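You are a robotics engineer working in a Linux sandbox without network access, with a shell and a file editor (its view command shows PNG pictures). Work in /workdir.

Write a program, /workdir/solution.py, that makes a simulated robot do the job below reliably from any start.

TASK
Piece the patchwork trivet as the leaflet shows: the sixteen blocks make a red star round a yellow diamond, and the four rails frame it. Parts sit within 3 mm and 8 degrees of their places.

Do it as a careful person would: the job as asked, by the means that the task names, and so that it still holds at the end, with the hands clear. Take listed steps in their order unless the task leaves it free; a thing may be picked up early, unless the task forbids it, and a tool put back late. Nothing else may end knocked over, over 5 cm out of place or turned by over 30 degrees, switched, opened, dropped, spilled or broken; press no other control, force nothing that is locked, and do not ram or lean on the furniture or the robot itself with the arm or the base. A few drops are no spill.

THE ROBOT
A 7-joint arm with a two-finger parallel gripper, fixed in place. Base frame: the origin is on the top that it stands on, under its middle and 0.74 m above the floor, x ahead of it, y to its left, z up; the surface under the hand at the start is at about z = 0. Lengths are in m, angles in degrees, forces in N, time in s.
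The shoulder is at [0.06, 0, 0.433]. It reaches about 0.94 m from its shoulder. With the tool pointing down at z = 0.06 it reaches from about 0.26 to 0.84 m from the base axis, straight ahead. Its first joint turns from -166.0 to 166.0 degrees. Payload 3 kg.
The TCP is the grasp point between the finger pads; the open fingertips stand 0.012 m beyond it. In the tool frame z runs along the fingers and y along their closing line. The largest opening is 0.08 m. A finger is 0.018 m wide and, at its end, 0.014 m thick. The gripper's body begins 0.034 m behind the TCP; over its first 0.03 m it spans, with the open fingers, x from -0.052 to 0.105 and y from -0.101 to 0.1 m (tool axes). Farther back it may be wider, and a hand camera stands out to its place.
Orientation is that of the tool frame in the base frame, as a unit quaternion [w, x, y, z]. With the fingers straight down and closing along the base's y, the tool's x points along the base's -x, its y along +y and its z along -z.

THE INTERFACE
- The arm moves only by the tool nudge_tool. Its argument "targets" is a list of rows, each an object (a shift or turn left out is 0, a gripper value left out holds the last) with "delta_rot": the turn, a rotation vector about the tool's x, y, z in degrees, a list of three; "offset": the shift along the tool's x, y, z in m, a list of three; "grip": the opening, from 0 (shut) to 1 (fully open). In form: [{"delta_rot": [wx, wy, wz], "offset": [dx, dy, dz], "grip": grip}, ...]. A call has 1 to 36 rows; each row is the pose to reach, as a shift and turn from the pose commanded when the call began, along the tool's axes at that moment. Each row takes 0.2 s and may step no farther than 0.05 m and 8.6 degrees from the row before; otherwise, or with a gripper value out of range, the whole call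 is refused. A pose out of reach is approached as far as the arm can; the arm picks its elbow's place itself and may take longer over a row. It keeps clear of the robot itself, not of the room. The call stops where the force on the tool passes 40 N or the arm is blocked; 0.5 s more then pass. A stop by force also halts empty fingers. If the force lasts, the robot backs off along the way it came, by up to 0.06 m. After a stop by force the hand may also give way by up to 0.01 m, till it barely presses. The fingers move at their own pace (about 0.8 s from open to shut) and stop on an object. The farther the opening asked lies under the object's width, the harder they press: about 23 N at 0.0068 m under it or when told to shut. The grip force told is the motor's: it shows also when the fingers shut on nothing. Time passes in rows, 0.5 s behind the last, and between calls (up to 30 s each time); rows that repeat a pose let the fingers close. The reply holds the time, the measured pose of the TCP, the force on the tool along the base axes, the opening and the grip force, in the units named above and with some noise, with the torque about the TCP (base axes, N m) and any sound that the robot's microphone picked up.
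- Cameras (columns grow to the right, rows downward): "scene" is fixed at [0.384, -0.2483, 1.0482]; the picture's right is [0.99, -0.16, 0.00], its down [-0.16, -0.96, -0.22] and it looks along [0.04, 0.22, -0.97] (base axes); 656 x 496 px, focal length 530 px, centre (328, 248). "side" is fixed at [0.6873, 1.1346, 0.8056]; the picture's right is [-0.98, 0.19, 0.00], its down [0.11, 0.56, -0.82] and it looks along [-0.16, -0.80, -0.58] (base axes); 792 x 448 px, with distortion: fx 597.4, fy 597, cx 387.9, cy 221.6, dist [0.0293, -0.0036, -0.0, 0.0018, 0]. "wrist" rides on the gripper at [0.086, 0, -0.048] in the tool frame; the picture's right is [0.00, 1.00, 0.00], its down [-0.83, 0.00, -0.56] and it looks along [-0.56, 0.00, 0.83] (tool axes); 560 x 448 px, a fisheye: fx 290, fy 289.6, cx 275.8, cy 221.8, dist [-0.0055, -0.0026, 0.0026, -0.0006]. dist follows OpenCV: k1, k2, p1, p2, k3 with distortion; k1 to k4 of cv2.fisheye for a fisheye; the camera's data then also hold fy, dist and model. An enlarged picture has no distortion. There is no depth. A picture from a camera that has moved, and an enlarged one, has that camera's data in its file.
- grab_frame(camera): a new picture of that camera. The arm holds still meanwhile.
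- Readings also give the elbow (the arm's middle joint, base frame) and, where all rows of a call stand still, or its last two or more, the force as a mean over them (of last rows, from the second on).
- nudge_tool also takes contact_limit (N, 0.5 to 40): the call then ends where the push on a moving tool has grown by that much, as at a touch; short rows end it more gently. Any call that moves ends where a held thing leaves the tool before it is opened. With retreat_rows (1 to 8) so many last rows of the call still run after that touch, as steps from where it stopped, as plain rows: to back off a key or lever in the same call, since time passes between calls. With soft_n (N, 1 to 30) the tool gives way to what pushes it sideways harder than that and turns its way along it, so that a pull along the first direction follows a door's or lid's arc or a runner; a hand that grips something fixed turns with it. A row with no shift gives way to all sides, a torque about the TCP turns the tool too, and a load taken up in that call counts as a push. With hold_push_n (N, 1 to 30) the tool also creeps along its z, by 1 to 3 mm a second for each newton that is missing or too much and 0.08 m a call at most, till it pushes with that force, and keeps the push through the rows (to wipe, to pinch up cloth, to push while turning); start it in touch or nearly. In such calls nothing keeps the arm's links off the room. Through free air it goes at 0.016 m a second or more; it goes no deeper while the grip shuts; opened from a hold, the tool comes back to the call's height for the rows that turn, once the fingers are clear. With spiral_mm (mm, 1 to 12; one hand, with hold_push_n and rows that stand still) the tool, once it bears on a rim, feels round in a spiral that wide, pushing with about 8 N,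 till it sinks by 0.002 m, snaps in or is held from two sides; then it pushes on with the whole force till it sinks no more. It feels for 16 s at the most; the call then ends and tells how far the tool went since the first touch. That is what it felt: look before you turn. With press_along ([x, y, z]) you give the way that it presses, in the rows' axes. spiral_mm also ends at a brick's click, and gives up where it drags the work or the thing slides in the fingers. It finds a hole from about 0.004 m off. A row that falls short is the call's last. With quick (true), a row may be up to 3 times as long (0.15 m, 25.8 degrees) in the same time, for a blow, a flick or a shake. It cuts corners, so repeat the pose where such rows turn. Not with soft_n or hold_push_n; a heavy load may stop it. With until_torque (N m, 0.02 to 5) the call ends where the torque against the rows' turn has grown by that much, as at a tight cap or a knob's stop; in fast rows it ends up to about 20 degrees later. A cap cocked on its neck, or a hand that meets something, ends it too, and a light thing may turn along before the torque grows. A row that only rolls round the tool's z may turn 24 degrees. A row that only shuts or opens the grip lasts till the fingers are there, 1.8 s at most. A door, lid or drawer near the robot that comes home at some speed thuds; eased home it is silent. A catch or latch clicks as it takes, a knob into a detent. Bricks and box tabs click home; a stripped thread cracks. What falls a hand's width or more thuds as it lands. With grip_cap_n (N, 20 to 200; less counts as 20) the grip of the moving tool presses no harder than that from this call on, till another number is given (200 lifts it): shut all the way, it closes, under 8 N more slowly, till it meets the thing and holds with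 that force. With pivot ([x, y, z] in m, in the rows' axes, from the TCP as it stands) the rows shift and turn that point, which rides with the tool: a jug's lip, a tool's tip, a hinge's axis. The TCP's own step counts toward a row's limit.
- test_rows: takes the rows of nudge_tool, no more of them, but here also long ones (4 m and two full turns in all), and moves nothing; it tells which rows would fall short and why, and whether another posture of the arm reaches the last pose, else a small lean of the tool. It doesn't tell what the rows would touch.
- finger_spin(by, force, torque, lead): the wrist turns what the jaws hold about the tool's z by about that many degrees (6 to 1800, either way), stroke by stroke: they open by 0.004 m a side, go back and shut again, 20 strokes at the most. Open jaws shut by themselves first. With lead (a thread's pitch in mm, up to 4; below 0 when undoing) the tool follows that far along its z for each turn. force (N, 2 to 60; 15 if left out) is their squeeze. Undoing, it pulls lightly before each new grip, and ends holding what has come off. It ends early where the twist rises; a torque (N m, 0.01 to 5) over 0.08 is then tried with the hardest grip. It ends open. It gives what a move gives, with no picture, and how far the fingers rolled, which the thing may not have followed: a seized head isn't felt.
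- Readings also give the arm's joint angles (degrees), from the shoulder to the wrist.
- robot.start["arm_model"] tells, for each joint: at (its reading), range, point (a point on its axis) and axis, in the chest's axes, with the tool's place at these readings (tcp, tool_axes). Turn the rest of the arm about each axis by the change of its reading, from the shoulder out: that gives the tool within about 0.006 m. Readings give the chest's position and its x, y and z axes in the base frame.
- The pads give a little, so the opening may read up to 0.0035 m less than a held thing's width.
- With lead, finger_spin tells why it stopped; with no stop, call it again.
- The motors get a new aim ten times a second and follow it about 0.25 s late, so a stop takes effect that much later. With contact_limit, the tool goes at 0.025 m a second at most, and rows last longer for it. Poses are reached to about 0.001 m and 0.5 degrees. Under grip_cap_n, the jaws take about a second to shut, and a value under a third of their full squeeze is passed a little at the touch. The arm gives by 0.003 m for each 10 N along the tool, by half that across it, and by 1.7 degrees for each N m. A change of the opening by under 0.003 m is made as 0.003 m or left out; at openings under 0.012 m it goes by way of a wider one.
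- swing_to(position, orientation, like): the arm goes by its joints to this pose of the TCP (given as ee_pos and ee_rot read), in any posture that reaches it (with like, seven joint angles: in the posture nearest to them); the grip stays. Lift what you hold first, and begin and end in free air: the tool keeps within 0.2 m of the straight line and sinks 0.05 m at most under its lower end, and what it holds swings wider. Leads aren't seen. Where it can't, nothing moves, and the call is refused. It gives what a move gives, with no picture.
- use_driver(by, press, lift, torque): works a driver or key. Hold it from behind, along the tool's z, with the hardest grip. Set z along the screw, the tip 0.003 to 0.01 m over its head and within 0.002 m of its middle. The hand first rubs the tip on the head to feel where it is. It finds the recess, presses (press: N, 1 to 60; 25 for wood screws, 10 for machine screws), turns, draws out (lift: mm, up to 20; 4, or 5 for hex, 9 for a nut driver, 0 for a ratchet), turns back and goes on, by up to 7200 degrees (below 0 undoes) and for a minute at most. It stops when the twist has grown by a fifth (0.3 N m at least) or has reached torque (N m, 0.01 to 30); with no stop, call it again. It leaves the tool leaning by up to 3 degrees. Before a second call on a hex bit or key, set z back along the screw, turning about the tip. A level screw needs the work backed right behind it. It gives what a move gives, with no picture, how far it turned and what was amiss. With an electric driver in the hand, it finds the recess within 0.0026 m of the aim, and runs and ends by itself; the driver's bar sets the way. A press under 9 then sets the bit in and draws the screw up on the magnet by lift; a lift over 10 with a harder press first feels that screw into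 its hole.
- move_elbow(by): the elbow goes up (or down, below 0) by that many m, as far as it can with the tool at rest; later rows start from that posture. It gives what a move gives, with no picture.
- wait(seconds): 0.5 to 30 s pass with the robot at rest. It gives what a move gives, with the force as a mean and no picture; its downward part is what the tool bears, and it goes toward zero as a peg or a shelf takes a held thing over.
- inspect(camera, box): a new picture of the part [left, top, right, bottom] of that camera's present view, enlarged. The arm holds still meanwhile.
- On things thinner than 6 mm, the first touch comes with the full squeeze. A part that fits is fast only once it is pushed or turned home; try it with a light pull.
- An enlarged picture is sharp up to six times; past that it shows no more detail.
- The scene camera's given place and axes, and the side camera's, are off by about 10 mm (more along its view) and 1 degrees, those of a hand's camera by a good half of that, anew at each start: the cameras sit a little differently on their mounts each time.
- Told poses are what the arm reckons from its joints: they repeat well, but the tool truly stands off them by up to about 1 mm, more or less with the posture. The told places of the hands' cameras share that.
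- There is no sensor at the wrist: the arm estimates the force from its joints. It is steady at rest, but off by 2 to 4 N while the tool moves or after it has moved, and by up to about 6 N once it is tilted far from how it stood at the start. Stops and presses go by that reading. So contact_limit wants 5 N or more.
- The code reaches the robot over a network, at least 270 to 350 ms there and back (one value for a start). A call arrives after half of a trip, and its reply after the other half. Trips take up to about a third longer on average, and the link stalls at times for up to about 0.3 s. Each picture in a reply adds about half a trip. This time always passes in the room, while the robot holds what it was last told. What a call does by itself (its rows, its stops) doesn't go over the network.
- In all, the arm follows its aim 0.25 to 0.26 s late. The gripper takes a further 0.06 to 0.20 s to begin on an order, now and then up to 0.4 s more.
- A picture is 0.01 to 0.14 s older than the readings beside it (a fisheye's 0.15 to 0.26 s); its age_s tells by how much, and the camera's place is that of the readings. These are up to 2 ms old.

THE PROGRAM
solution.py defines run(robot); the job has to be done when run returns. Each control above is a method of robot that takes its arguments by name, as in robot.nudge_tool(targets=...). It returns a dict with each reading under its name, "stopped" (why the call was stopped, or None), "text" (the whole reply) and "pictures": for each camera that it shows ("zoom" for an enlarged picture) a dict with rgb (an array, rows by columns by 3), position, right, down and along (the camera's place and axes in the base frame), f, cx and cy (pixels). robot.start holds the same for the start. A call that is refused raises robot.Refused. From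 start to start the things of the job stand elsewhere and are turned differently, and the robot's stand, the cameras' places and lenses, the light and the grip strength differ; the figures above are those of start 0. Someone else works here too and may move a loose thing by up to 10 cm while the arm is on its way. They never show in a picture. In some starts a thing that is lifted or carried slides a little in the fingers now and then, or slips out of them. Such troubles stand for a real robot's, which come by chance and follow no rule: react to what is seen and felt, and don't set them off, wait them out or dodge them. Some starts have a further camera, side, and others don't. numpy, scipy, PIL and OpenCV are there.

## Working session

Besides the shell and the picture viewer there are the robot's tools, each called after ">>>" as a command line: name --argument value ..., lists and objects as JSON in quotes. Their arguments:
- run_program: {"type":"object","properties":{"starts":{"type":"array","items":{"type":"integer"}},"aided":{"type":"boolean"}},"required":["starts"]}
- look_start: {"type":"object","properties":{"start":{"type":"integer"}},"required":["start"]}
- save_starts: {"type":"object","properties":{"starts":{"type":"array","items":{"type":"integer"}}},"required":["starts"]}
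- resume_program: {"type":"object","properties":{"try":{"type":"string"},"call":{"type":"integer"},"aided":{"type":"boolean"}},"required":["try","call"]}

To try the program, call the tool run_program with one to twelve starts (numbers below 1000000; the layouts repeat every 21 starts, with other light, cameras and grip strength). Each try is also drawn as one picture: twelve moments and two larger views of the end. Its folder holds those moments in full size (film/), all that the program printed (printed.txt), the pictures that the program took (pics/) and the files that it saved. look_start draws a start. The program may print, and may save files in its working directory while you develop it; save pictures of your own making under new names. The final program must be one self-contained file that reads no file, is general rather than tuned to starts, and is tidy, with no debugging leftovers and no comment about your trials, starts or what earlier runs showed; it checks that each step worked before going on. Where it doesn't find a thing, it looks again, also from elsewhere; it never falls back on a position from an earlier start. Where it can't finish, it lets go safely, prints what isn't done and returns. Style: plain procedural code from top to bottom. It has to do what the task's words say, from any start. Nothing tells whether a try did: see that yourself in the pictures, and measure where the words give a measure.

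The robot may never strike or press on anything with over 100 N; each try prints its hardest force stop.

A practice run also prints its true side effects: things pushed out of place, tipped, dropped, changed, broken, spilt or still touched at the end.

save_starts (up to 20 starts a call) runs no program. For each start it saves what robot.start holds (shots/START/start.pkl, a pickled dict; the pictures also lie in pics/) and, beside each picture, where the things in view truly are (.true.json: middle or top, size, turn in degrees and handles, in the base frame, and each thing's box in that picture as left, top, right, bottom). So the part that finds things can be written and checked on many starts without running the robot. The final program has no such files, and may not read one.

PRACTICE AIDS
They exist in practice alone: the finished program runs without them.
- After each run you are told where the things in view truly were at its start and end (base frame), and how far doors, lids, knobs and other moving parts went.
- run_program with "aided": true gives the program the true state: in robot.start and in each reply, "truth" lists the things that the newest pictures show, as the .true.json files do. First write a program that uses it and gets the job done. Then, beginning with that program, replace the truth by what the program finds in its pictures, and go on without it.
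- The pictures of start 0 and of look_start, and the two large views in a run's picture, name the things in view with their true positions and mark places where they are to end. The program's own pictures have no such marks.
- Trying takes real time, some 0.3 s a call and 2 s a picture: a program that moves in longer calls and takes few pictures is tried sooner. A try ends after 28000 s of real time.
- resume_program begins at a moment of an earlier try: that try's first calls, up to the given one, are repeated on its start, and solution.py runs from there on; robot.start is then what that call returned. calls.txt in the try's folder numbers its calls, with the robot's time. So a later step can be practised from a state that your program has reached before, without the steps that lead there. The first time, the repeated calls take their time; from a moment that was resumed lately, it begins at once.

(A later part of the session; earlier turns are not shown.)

>>> run_program --starts '[7,20,14,4]' --aided true

```text
start 7: the program ran to its end; ended at 61 s after 47 calls; force stops 0; side effects: none; picture: runs/007_start7/film.png
truly, at the start (base frame, m): trivet backboard middle [0.416, -0.055, 0.013], turned -133.0 degrees; cream quilt block middle [0.708, 0.209, 0.015], turned 133.0 degrees; red and cream quilt block middle [0.527, 0.306, 0.013], turned 140.0 degrees; red and cream quilt block middle [0.656, 0.262, 0.015], turned 135.0 degrees; cream quilt block middle [0.534, 0.143, 0.015], turned -133.0 degrees; red and cream quilt block middle [0.599, 0.106, 0.015], turned -53.0 degrees; blue and yellow quilt block middle [0.226, -0.121, 0.015], turned -39.0 degrees; blue and yellow quilt block middle [0.77, 0.145, 0.015], turned 163.0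 degrees; red and cream quilt block middle [0.593, 0.225, 0.015], turned -36.0 degrees; red and cream quilt block middle [0.632, 0.165, 0.015], turned -132.0 degrees; blue and yellow quilt block middle [0.282, -0.171, 0.015], turned 49.0 degrees; blue and yellow quilt block middle [0.174, -0.041, 0.015], turned 42.0 degrees; red and cream quilt block middle [0.613, 0.014, 0.015], turned 122.0 degrees; cream quilt block middle [0.338, -0.22, 0.015], turned 138.0 degrees; red and cream quilt block middle [0.554, 0.058, 0.015], turned -58.0 degrees; red and cream quilt block middle [0.49, 0.395, 0.007], turned 133.0 degrees
truly, at the end (base frame, m): trivet backboard middle [0.416, -0.055, 0.013], turned -133.0 degrees; cream quilt block middle [0.708, 0.209, 0.015], turned 133.0 degrees; red and cream quilt block middle [0.527, 0.306, 0.013], turned 140.0 degrees; red and cream quilt block middle [0.656, 0.262, 0.015], turned 135.0 degrees; cream quilt block middle [0.534, 0.143, 0.015], turned -133.0 degrees; red and cream quilt block middle [0.599, 0.106, 0.015], turned -53.0 degrees; blue and yellow quilt block middle [0.226, -0.121, 0.015], turned -39.0 degrees; blue and yellow quilt block middle [0.77, 0.145, 0.015], turned 163.0 degrees; red and cream quilt block middle [0.593, 0.225, 0.015], turned -36.0 degrees; red and cream quilt block middle [0.632, 0.165, 0.015], turned -132.0 degrees; blue and yellow quilt block middle [0.282, -0.171, 0.015], turned 49.0 degrees; blue and yellow quilt block middle [0.174, -0.041, 0.015], turned 42.0 degrees; red and cream quilt block middle [0.613, 0.014, 0.015], turned 122.0 degrees; cream quilt block middle [0.338, -0.22, 0.015], turned 138.0 degrees; red and cream quilt block middle [0.554, 0.058, 0.015], turned -58.0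 degrees; red and cream quilt block middle [0.49, 0.395, 0.007], turned 133.0 degrees
4985, 0.1693, 0.3606] [0.123, 0.805, -0.552, 0.178] F [0.0, 0.1, 1.0] w 0.0799 0.1 q [38.5, -5.6, -9.6, 136.6, -31.2, 56.8, -63.0] 
 18.1 None [0.5211, 0.0923, 0.3597] [0.138, 0.755, -0.618, 0.167] F [-0.5, 1.1, 1.9] w 0.0799 0.0 q [33.1, -5.6, -14.0, 136.6, -31.7, 56.9, -62.7] 
 20.2 None [0.529, 0.0097, 0.3601] [0.151, 0.698, -0.683, 0.154] F [0.3, 0.7, 0.5] w 0.0799 0.2 q [34.5, -6.3, -25.3, 136.8, -33.0, 57.4, -61.8] 
 22.2 None [0.5253, -0.0717, 0.3605] [-0.163, -0.635, 0.741, -0.143] F [-0.3, 0.3, 0.9] w 0.0799 0.1 q [28.7, -6.3, -29.5, 136.5, -33.7, 57.6, -61.1] 
 24.3 None [0.5041, -0.1514, 0.3602] [-0.179, -0.569, 0.793, -0.124] F [0.2, 0.1, 1.9] w 0.0799 0.2 q [23.1, -6.6, -33.7, 136.4, -34.0, 58.4, -61.1] 
 26.3 None [0.4715, -0.2264, 0.3597] [-0.185, -0.495, 0.842, -0.112] F [0.4, 2.0, 0.3] w 0.0799 0.0 q [17.4, -7.1, -38.0, 136.6, -34.9, 58.1, -59.9] 
 28.3 None [0.4268, -0.2942, 0.3595] [-0.194, -0.423, 0.881, -0.092] F [0.0, 0.0, 0.6] w 0.0799 0.1 q [11.9, -7.3, -42.4, 136.3, -35.1, 58.6, -60.2] 
 30.4 None [0.3699, -0.3537, 0.3606] [-0.203, -0.343, 0.914, -0.075] F [0.0, -0.2, 0.2] w 0.0799 0.2 q [6.4, -7.9, -46.7, 136.0, -36.0, 59.4, -59.4] 
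 32.4 None [0.3036, -0.4018, 0.3602] [-0.208, -0.265, 0.94, -0.06] F [0.1, 0.4, 1.1] w 0.0799 0.0 q [3.8, -9.5, -53.8, 136.3, -38.3, 59.9, -58.2] 
 34.5 None [0.2296, -0.4382, 0.3601] [-0.211, -0.179, 0.96, -0.042] F [2.2, 0.0, 1.0] w 0.0799 0.1 q [-2.1, -10.4, -57.8, 136.1, -39.2, 60.6, -57.1] 
 36.5 None [0.1521, -0.4608, 0.3604] [-0.217, -0.095, 0.971, -0.021] F [0.7, 0.9, 0.0] w 0.0799 0.0 q [-6.0, -12.0, -63.2, 135.6, -41.0, 62.4, -55.8] 
aim [ 0.3679 -0.0476  0.1617] 44.1 None [0.3678, -0.0482, 0.1621] [-0.001, 0.074, 0.997, -0.001] F [-0.4, -0.3, 0.8] w 0.0799 0.1 q [21.2, 4.4, -25.1, 170.0, 16.6, 6.3, -12.0] 
aim [ 0.415  -0.0063  0.1617] 48.2 None [0.4148, -0.0067, 0.162] [0.0, 0.701, 0.713, 0.002] F [0.5, -1.3, 0.5] w 0.0799 0.1 q [42.9, 10.7, -35.6, 161.4, 34.1, 11.5, 63.3] 
aim [ 0.3679 -0.0476  0.1617] 52.3 None [0.3679, -0.0479, 0.1613] [-0.001, 0.074, 0.997, 0.001] F [1.3, 2.0, 0.9] w 0.0799 0.1 q [20.9, 4.7, -24.2, 169.8, 19.2, 6.3, -13.7] 
aim [ 0.4086 -0.1031  0.1617] 55.7 None [0.4094, -0.1032, 0.1619] [-0.001, -0.651, 0.759, 0.001] F [-0.4, 0.6, 0.6] w 0.0799 0.1 q [-5.7, 8.8, -8.8, 161.3, 7.4, 10.3, -102.9] 
aim [ 0.4621 -0.0707  0.1617] 59.6 None [0.4618, -0.0708, 0.1617] [0.002, 0.986, -0.167, 0.0] F [-0.6, -1.3, 1.3] w 0.0799 0.0 q [-14.9, 12.9, 4.0, 153.7, -4.7, 13.5, -167.3]

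start 20: the program ran to its end; ended at 67 s after 47 calls; force stops 0; side effects: none; picture: runs/007_start20/film.png
truly, at the start (base frame, m): trivet backboard middle [0.312, 0.314, 0.013], turned -84.0 degrees; cream quilt block middle [0.347, 0.7, 0.015], turned 179.0 degrees; red and cream quilt block middle [0.091, 0.637, 0.007], turned 97.0 degrees; red and cream quilt block middle [0.272, 0.7, 0.015], turned -180.0 degrees; cream quilt block middle [0.272, 0.53, 0.015], turned -87.0 degrees; red and cream quilt block middle [0.45, 0.604, 0.015], turned -73.0 degrees; blue and yellow quilt block middle [0.245, 0.125, 0.015], turned 3.0 degrees; blue and yellow quilt block middle [0.445, 0.703, 0.015], turned 73.0 degrees; red and cream quilt block middle [0.272, 0.615, 0.015], turned 91.0 degrees; red and cream quilt block middle [0.347, 0.615, 0.015], turned 87.0 degrees; blue and yellow quilt block middle [0.321, 0.147, 0.015], turned 99.0 degrees; blue and yellow quilt block middle [0.17, 0.125, 0.015], turned 2.0 degrees; red and cream quilt block middle [0.413, 0.539, 0.015], turned -178.0 degrees; cream quilt block middle [0.395, 0.125, 0.015], turned 180.0 degrees; red and cream quilt block middle [0.341, 0.514, 0.015], turned 139.0 degrees; red and cream quilt block middle [0.178, 0.72, 0.015], turned 69.0 degrees
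truly, at the end (base frame, m): trivet backboard middle [0.312, 0.314, 0.013], turned -84.0 degrees; cream quilt block middle [0.347, 0.7, 0.015], turned 179.0 degrees; red and cream quilt block middle [0.091, 0.637, 0.007], turned 97.0 degrees; red and cream quilt block middle [0.272, 0.7, 0.015], turned -180.0 degrees; cream quilt block middle [0.272, 0.53, 0.015], turned -87.0 degrees; red and cream quilt block middle [0.45, 0.604, 0.015], turned -73.0 degrees; blue and yellow quilt block middle [0.245, 0.125, 0.015], turned 3.0 degrees; blue and yellow quilt block middle [0.445, 0.703, 0.015], turned 73.0 degrees; red and cream quilt block middle [0.272, 0.615, 0.015], turned 91.0 degrees; red and cream quilt block middle [0.347, 0.615, 0.015], turned 87.0 degrees; blue and yellow quilt block middle [0.321, 0.147, 0.015], turned 99.0 degrees; blue and yellow quilt block middle [0.17, 0.125, 0.015], turned 2.0 degrees; red and cream quilt block middle [0.413, 0.539, 0.015], turned -178.0 degrees; cream quilt block middle [0.395, 0.125, 0.015], turned 180.0 degrees; red and cream quilt block middle [0.341, 0.514, 0.015], turned 139.0 degrees; red and cream quilt block middle [0.178, 0.72, 0.015], turned 69.0 degrees
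.4 None [0.1319, 0.4648, 0.3599] [0.016, 0.974, -0.071, 0.216] F [-2.4, -0.4, 2.7] w 0.0801 0.2 q [125.5, -6.8, -36.1, 136.4, -34.4, 58.1, -61.1] 
 21.6 None [0.2102, 0.4447, 0.3606] [0.037, 0.963, -0.159, 0.212] F [-0.8, 1.1, 0.7] w 0.0801 0.0 q [118.6, -7.2, -39.0, 136.3, -34.7, 58.7, -60.4] 
 23.8 None [0.2863, 0.4115, 0.3601] [0.054, 0.945, -0.244, 0.211] F [-2.0, 1.0, 1.5] w 0.0801 0.1 q [116.0, -8.0, -46.2, 136.3, -36.4, 59.3, -59.0] 
 26.0 None [0.3541, 0.367, 0.3602] [0.071, 0.921, -0.326, 0.203] F [-2.9, 1.0, 0.1] w 0.0801 0.1 q [109.3, -8.4, -49.5, 136.1, -36.6, 59.4, -58.8] 
 28.2 None [0.4138, 0.3099, 0.3604] [0.088, 0.89, -0.402, 0.197] F [-0.1, 1.3, 0.5] w 0.0801 0.1 q [105.6, -9.7, -55.6, 136.0, -38.5, 60.3, -57.9] 
 30.5 None [0.462, 0.244, 0.3603] [0.104, 0.852, -0.477, 0.19] F [-1.1, 0.3, -0.4] w 0.0801 0.2 q [98.8, -10.6, -58.5, 136.0, -39.5, 60.8, -57.2] 
 32.7 None [0.4973, 0.1694, 0.36] [0.124, 0.805, -0.553, 0.178] F [-2.5, 0.5, -1.1] w 0.0801 0.0 q [94.4, -12.4, -63.8, 135.7, -41.2, 62.5, -55.7] 
 35.0 None [0.5207, 0.0922, 0.3605] [0.139, 0.753, -0.62, 0.17] F [-1.4, 1.3, 0.3] w 0.0801 0.1 q [89.1, -14.4, -67.7, 135.3, -43.4, 64.0, -53.8] 
 37.1 None [0.5303, 0.0102, 0.3598] [0.152, 0.699, -0.682, 0.153] F [-0.3, 1.8, 1.0] w 0.0801 0.0 q [83.1, -16.9, -71.4, 134.9, -45.3, 65.3, -53.0] 
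 39.3 None [0.5252, -0.0711, 0.3603] [-0.162, -0.636, 0.741, -0.142] F [-1.0, 1.7, -1.0] w 0.0801 0.0 q [75.1, -19.5, -72.8, 134.9, -47.8, 66.8, -51.2] 
 41.5 None [0.5042, -0.1508, 0.3597] [-0.179, -0.568, 0.793, -0.125] F [-0.9, 1.2, 1.1] w 0.0801 0.0 q [67.6, -21.8, -74.7, 134.5, -49.5, 69.1, -50.0] 
aim [0.2815 0.276  0.1617] 49.6 None [0.2815, 0.2757, 0.1617] [-0.001, -0.43, 0.903, 0.0] F [-0.2, 0.7, 0.6] w 0.0801 0.1 q [102.9, 12.2, -42.0, 160.9, 39.4, 13.0, -28.1] 
aim [0.2693 0.3374 0.1617] 53.9 None [0.2687, 0.3374, 0.1614] [0.001, 0.244, 0.97, 0.003] F [-1.6, 1.9, -0.6] w 0.0801 0.2 q [120.6, 22.6, -51.6, 151.7, 53.4, 21.9, 48.4] 
aim [0.2815 0.276  0.1617] 58.1 None [0.2819, 0.2765, 0.1623] [-0.004, -0.429, 0.903, 0.0] F [-2.0, -0.4, -1.1] w 0.0801 0.3 q [102.6, 11.9, -42.0, 160.8, 37.9, 13.3, -26.8] 
aim [0.35   0.2835 0.1617] 61.6 None [0.3496, 0.2836, 0.1616] [0.0, 0.944, -0.331, 0.001] F [-0.8, 1.4, 1.5] w 0.0801 0.1 q [74.6, 14.4, -25.0, 153.3, 24.1, 14.8, -114.5] 
aim [0.3486 0.3461 0.1617] 65.7 None [0.349, 0.3457, 0.1619] [-0.001, 0.935, 0.353, -0.001] F [-2.0, 0.9, 0.3] w 0.0801 0.2 q [59.7, 17.1, -8.1, 145.9, 8.5, 17.5, -177.5]

start 14: the program ran to its end; ended at 65 s after 47 calls; force stops 0; side effects: none; picture: runs/007_start14/film.png
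truly, at the start (base frame, m): trivet backboard middle [0.403, -0.021, 0.013], turned -135.0 degrees; cream quilt block middle [0.705, 0.214, 0.015], turned 134.0 degrees; red and cream quilt block middle [0.299, 0.32, 0.007], turned -32.0 degrees; red and cream quilt block middle [0.652, 0.267, 0.015], turned 135.0 degrees; cream quilt block middle [0.532, 0.147, 0.015], turned -132.0 degrees; red and cream quilt block middle [0.722, 0.068, 0.015], turned 116.0 degrees; blue and yellow quilt block middle [0.229, -0.129, 0.015], turned -42.0 degrees; blue and yellow quilt block middle [0.746, 0.169, 0.015], turned -51.0 degrees; red and cream quilt block middle [0.592, 0.207, 0.015], turned 46.0 degrees; red and cream quilt block middle [0.645, 0.154, 0.015], turned 42.0 degrees; blue and yellow quilt block middle [0.282, -0.182, 0.015], turned 45.0 degrees; blue and yellow quilt block middle [0.197, -0.067, 0.015], turned 61.0 degrees; red and cream quilt block middle [0.607, 0.002, 0.015], turned 134.0 degrees; cream quilt block middle [0.46, -0.178, 0.007], turned -137.0 degrees; red and cream quilt block middle [0.585, 0.094, 0.015], turned -137.0 degrees; red and cream quilt block middle [0.469, 0.182, 0.015], turned -23.0 degrees
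truly, at the end (base frame, m): trivet backboard middle [0.403, -0.021, 0.013], turned -135.0 degrees; cream quilt block middle [0.705, 0.214, 0.015], turned 134.0 degrees; red and cream quilt block middle [0.299, 0.32, 0.007], turned -32.0 degrees; red and cream quilt block middle [0.652, 0.267, 0.015], turned 135.0 degrees; cream quilt block middle [0.532, 0.147, 0.015], turned -132.0 degrees; red and cream quilt block middle [0.722, 0.068, 0.015], turned 116.0 degrees; blue and yellow quilt block middle [0.229, -0.129, 0.015], turned -42.0 degrees; blue and yellow quilt block middle [0.746, 0.169, 0.015], turned -51.0 degrees; red and cream quilt block middle [0.592, 0.207, 0.015], turned 46.0 degrees; red and cream quilt block middle [0.645, 0.154, 0.015], turned 42.0 degrees; blue and yellow quilt block middle [0.282, -0.182, 0.015], turned 45.0 degrees; blue and yellow quilt block middle [0.197, -0.067, 0.015], turned 61.0 degrees; red and cream quilt block middle [0.607, 0.002, 0.015], turned 134.0 degrees; cream quilt block middle [0.46, -0.178, 0.007], turned -137.0 degrees; red and cream quilt block middle [0.585, 0.094, 0.015], turned -137.0 degrees; red and cream quilt block middle [0.469, 0.182, 0.015], turned -23.0 degrees
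8, -29.6, 56.2, -63.8] 
 16.7 None [0.4811, 0.2098, 0.36] [0.113, 0.832, -0.511, 0.182] F [-2.0, -1.5, 1.9] w 0.08 0.0 q [30.2, -5.6, 3.6, 136.9, -29.7, 55.7, -64.6] 
 18.9 None [0.5105, 0.1333, 0.3598] [0.13, 0.781, -0.585, 0.175] F [-2.8, -0.2, 1.9] w 0.08 0.0 q [25.0, -5.5, -0.9, 136.9, -30.6, 56.3, -63.2] 
 21.2 None [0.5265, 0.053, 0.3601] [0.142, 0.729, -0.65, 0.162] F [-1.6, -1.1, 1.7] w 0.08 0.0 q [19.7, -5.8, -5.6, 137.0, -31.0, 56.2, -63.2] 
 23.4 None [0.5284, -0.0285, 0.3599] [-0.156, -0.667, 0.713, -0.149] F [-1.0, 0.7, 1.0] w 0.08 0.0 q [14.5, -5.8, -10.3, 136.9, -31.3, 56.5, -62.6] 
 25.7 None [0.5178, -0.1098, 0.3603] [-0.171, -0.606, 0.765, -0.132] F [-2.9, -1.3, 0.3] w 0.08 0.1 q [9.2, -5.5, -14.9, 136.4, -31.6, 57.1, -62.9] 
 27.9 None [0.4907, -0.1872, 0.3603] [-0.18, -0.535, 0.817, -0.121] F [-1.6, 0.6, 2.3] w 0.08 0.1 q [4.0, -6.1, -19.6, 136.9, -32.7, 57.0, -61.8] 
 30.1 None [0.4518, -0.2592, 0.3598] [-0.193, -0.461, 0.86, -0.101] F [-0.7, -0.3, 0.4] w 0.08 0.1 q [-1.2, -5.8, -24.2, 136.3, -32.8, 57.8, -61.7] 
 32.4 None [0.4007, -0.3235, 0.3596] [-0.199, -0.387, 0.897, -0.084] F [0.6, 1.3, 2.0] w 0.08 0.1 q [-6.5, -6.2, -29.1, 136.5, -33.3, 57.7, -61.7] 
 34.6 None [0.3392, -0.3779, 0.3603] [-0.204, -0.304, 0.928, -0.069] F [-1.5, -0.2, 1.4] w 0.08 0.1 q [-11.7, -6.7, -33.7, 136.6, -34.1, 57.9, -60.7] 
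 36.9 None [0.2698, -0.4209, 0.3609] [-0.208, -0.226, 0.95, -0.051] F [-0.1, 0.9, 1.9] w 0.08 0.1 q [-12.5, -7.7, -42.7, 136.4, -35.6, 58.6, -60.0] 
 39.2 None [0.1938, -0.4502, 0.3602] [-0.215, -0.14, 0.966, -0.03] F [2.5, -1.2, -0.6] w 0.08 0.0 q [-17.8, -8.0, -47.1, 136.1, -36.2, 59.4, -59.3] 
aim [ 0.3544 -0.018   0.1617] 47.5 None [0.3551, -0.0186, 0.1613] [0.003, 0.031, 1.0, 0.002] F [-0.1, -0.9, 0.5] w 0.08 0.0 q [9.8, 2.7, -10.5, 173.2, 9.6, 3.9, -6.8] 
aim [0.3975 0.0274 0.1617] 51.7 None [0.397, 0.0277, 0.1618] [0.001, 0.665, 0.747, -0.002] F [-1.3, -0.6, 0.9] w 0.08 0.1 q [31.6, 7.1, -22.1, 165.5, 16.6, 8.5, 76.5] 
aim [ 0.3544 -0.018   0.1617] 55.9 None [0.3544, -0.0183, 0.1613] [-0.001, 0.031, 1.0, 0.0] F [0.6, -0.5, 0.3] w 0.08 0.1 q [9.7, 2.6, -11.1, 173.1, 6.7, 4.4, -4.6] 
aim [ 0.4    -0.0696  0.1617] 59.3 None [0.4005, -0.0688, 0.1619] [-0.001, -0.684, 0.729, 0.001] F [-1.3, 0.8, 0.1] w 0.08 0.0 q [-14.5, 7.1, 2.4, 164.2, -2.4, 8.9, -96.0] 
aim [ 0.4503 -0.0324  0.1617] 63.7 None [0.4502, -0.0326, 0.1615] [0.002, 0.993, -0.114, 0.003] F [-2.0, -2.2, 0.9] w 0.08 0.0 q [-23.1, 11.8, 14.9, 156.5, -15.2, 12.3, -160.6]

start 4: the program ran to its end; ended at 64 s after 47 calls; force stops 0; side effects: none; picture: runs/007_start4/film.png
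truly, at the start (base frame, m): trivet backboard middle [0.536, 0.048, 0.013], turned -132.0 degrees; cream quilt block middle [0.811, 0.32, 0.015], turned 134.0 degrees; red and cream quilt block middle [0.644, 0.398, 0.015], turned -137.0 degrees; red and cream quilt block middle [0.752, 0.39, 0.015], turned 43.0 degrees; cream quilt block middle [0.6, 0.224, 0.015], turned -176.0 degrees; red and cream quilt block middle [0.787, 0.193, 0.015], turned 76.0 degrees; blue and yellow quilt block middle [0.34, -0.028, 0.015], turned -40.0 degrees; blue and yellow quilt block middle [0.872, 0.225, 0.015], turned -131.0 degrees; red and cream quilt block middle [0.698, 0.313, 0.015], turned 46.0 degrees; red and cream quilt block middle [0.751, 0.26, 0.015], turned 42.0 degrees; blue and yellow quilt block middle [0.394, -0.08, 0.015], turned 47.0 degrees; blue and yellow quilt block middle [0.297, 0.048, 0.015], turned -126.0 degrees; red and cream quilt block middle [0.739, 0.129, 0.015], turned -167.0 degrees; cream quilt block middle [0.449, -0.131, 0.015], turned 137.0 degrees; red and cream quilt block middle [0.691, 0.2, 0.015], turned -137.0 degrees; red and cream quilt block middle [0.705, 0.426, 0.015], turned -47.0 degrees
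truly, at the end (base frame, m): trivet backboard middle [0.536, 0.048, 0.013], turned -132.0 degrees; cream quilt block middle [0.811, 0.32, 0.015], turned 134.0 degrees; red and cream quilt block middle [0.644, 0.398, 0.015], turned -137.0 degrees; red and cream quilt block middle [0.752, 0.39, 0.015], turned 43.0 degrees; cream quilt block middle [0.6, 0.224, 0.015], turned -176.0 degrees; red and cream quilt block middle [0.787, 0.193, 0.015], turned 76.0 degrees; blue and yellow quilt block middle [0.34, -0.028, 0.015], turned -40.0 degrees; blue and yellow quilt block middle [0.872, 0.225, 0.015], turned -131.0 degrees; red and cream quilt block middle [0.698, 0.313, 0.015], turned 46.0 degrees; red and cream quilt block middle [0.751, 0.26, 0.015], turned 42.0 degrees; blue and yellow quilt block middle [0.394, -0.08, 0.015], turned 47.0 degrees; blue and yellow quilt block middle [0.297, 0.048, 0.015], turned -126.0 degrees; red and cream quilt block middle [0.739, 0.129, 0.015], turned -167.0 degrees; cream quilt block middle [0.449, -0.131, 0.015], turned 137.0 degrees; red and cream quilt block middle [0.691, 0.2, 0.015], turned -137.0 degrees; red and cream quilt block middle [0.705, 0.426, 0.015], turned -47.0 degrees
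e [0.4414, 0.2741, 0.3608] [0.1, 0.868, -0.445, 0.195] F [-2.5, -0.8, -3.3] w 0.0799 0.1 q [-0.3, -7.9, 43.1, 137.3, -24.6, 54.1, -67.8] 
 19.2 None [0.4832, 0.2048, 0.36] [0.116, 0.828, -0.517, 0.182] F [-2.7, -3.0, -3.3] w 0.0799 0.0 q [-4.9, -7.1, 37.7, 137.2, -25.3, 54.4, -67.6] 
 21.4 None [0.5124, 0.1277, 0.3601] [0.132, 0.777, -0.591, 0.172] F [-1.5, 0.2, 0.7] w 0.0799 0.1 q [-9.4, -6.5, 32.3, 137.1, -26.4, 54.9, -66.2] 
 23.5 None [0.5275, 0.0468, 0.3598] [0.146, 0.724, -0.655, 0.16] F [-2.2, -1.4, -1.4] w 0.0799 0.1 q [-13.9, -6.3, 26.8, 137.1, -27.2, 54.9, -66.0] 
 25.8 None [0.5291, -0.0337, 0.3602] [-0.154, -0.665, 0.715, -0.147] F [-0.5, -1.2, -2.5] w 0.0799 0.0 q [-18.3, -6.2, 21.3, 137.2, -27.5, 54.8, -65.7] 
 28.0 None [0.5151, -0.1168, 0.3601] [-0.171, -0.599, 0.77, -0.136] F [1.4, -1.5, 0.3] w 0.0799 0.1 q [-22.9, -5.9, 15.9, 137.2, -29.0, 55.3, -64.6] 
 30.2 None [0.4882, -0.1926, 0.3599] [-0.183, -0.529, 0.82, -0.116] F [-0.9, -2.6, -1.8] w 0.0799 0.0 q [-27.3, -5.6, 10.6, 136.9, -29.0, 56.0, -64.5] 
 32.3 None [0.4491, -0.2646, 0.3604] [-0.191, -0.458, 0.862, -0.1] F [-1.2, -1.5, -1.3] w 0.0799 0.0 q [-31.9, -5.5, 5.1, 136.7, -29.5, 56.1, -64.4] 
 34.5 None [0.3964, -0.3273, 0.3606] [-0.2, -0.379, 0.899, -0.087] F [0.8, -0.6, -0.7] w 0.0799 0.0 q [-36.5, -5.7, -0.1, 137.0, -30.6, 56.2, -63.3] 
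 36.6 None [0.334, -0.3815, 0.3595] [-0.205, -0.3, 0.93, -0.064] F [-0.1, 0.1, 0.4] w 0.0799 0.1 q [-41.2, -5.5, -5.6, 136.8, -30.5, 56.4, -63.6] 
 38.7 None [0.2646, -0.4232, 0.3602] [-0.212, -0.217, 0.951, -0.05] F [0.3, -0.6, -1.4] w 0.0799 0.0 q [-45.7, -5.6, -10.7, 136.8, -31.7, 56.7, -62.5] 
aim [0.4876 0.0431 0.1617] 46.6 None [0.4872, 0.0439, 0.1613] [0.002, -0.051, 0.999, 0.002] F [1.4, -0.7, -0.1] w 0.0799 0.0 q [-7.9, 15.3, 11.5, 149.8, -10.6, 15.3, 7.6] 
aim [0.5228 0.0948 0.1617] 50.9 None [0.5227, 0.0943, 0.1619] [-0.003, 0.605, 0.796, 0.0] F [-1.7, -1.5, 0.1] w 0.0799 0.0 q [13.1, 19.0, -1.3, 141.8, 1.9, 19.4, 84.4] 
aim [0.4876 0.0431 0.1617] 55.1 None [0.4882, 0.0434, 0.1618] [0.0, -0.053, 0.999, -0.002] F [2.1, -1.9, -0.4] w 0.0799 0.1 q [-8.3, 15.3, 11.8, 149.5, -12.0, 15.8, 8.5] 
aim [ 0.5409 -0.0004  0.1617] 58.6 None [0.541, -0.0004, 0.1616] [0.002, 0.741, -0.671, 0.002] F [-0.2, -2.7, 0.1] w 0.0799 0.1 q [-30.3, 22.8, 26.4, 139.0, -27.5, 22.6, -75.8] 
aim [0.5845 0.0444 0.1617] 62.8 None [0.5843, 0.0441, 0.1621] [-0.002, 0.999, -0.035, 0.0] F [1.3, -0.1, -2.4] w 0.0799 0.0 q [-40.4, 33.8, 41.5, 128.7, -43.2, 32.2, -141.5]
```

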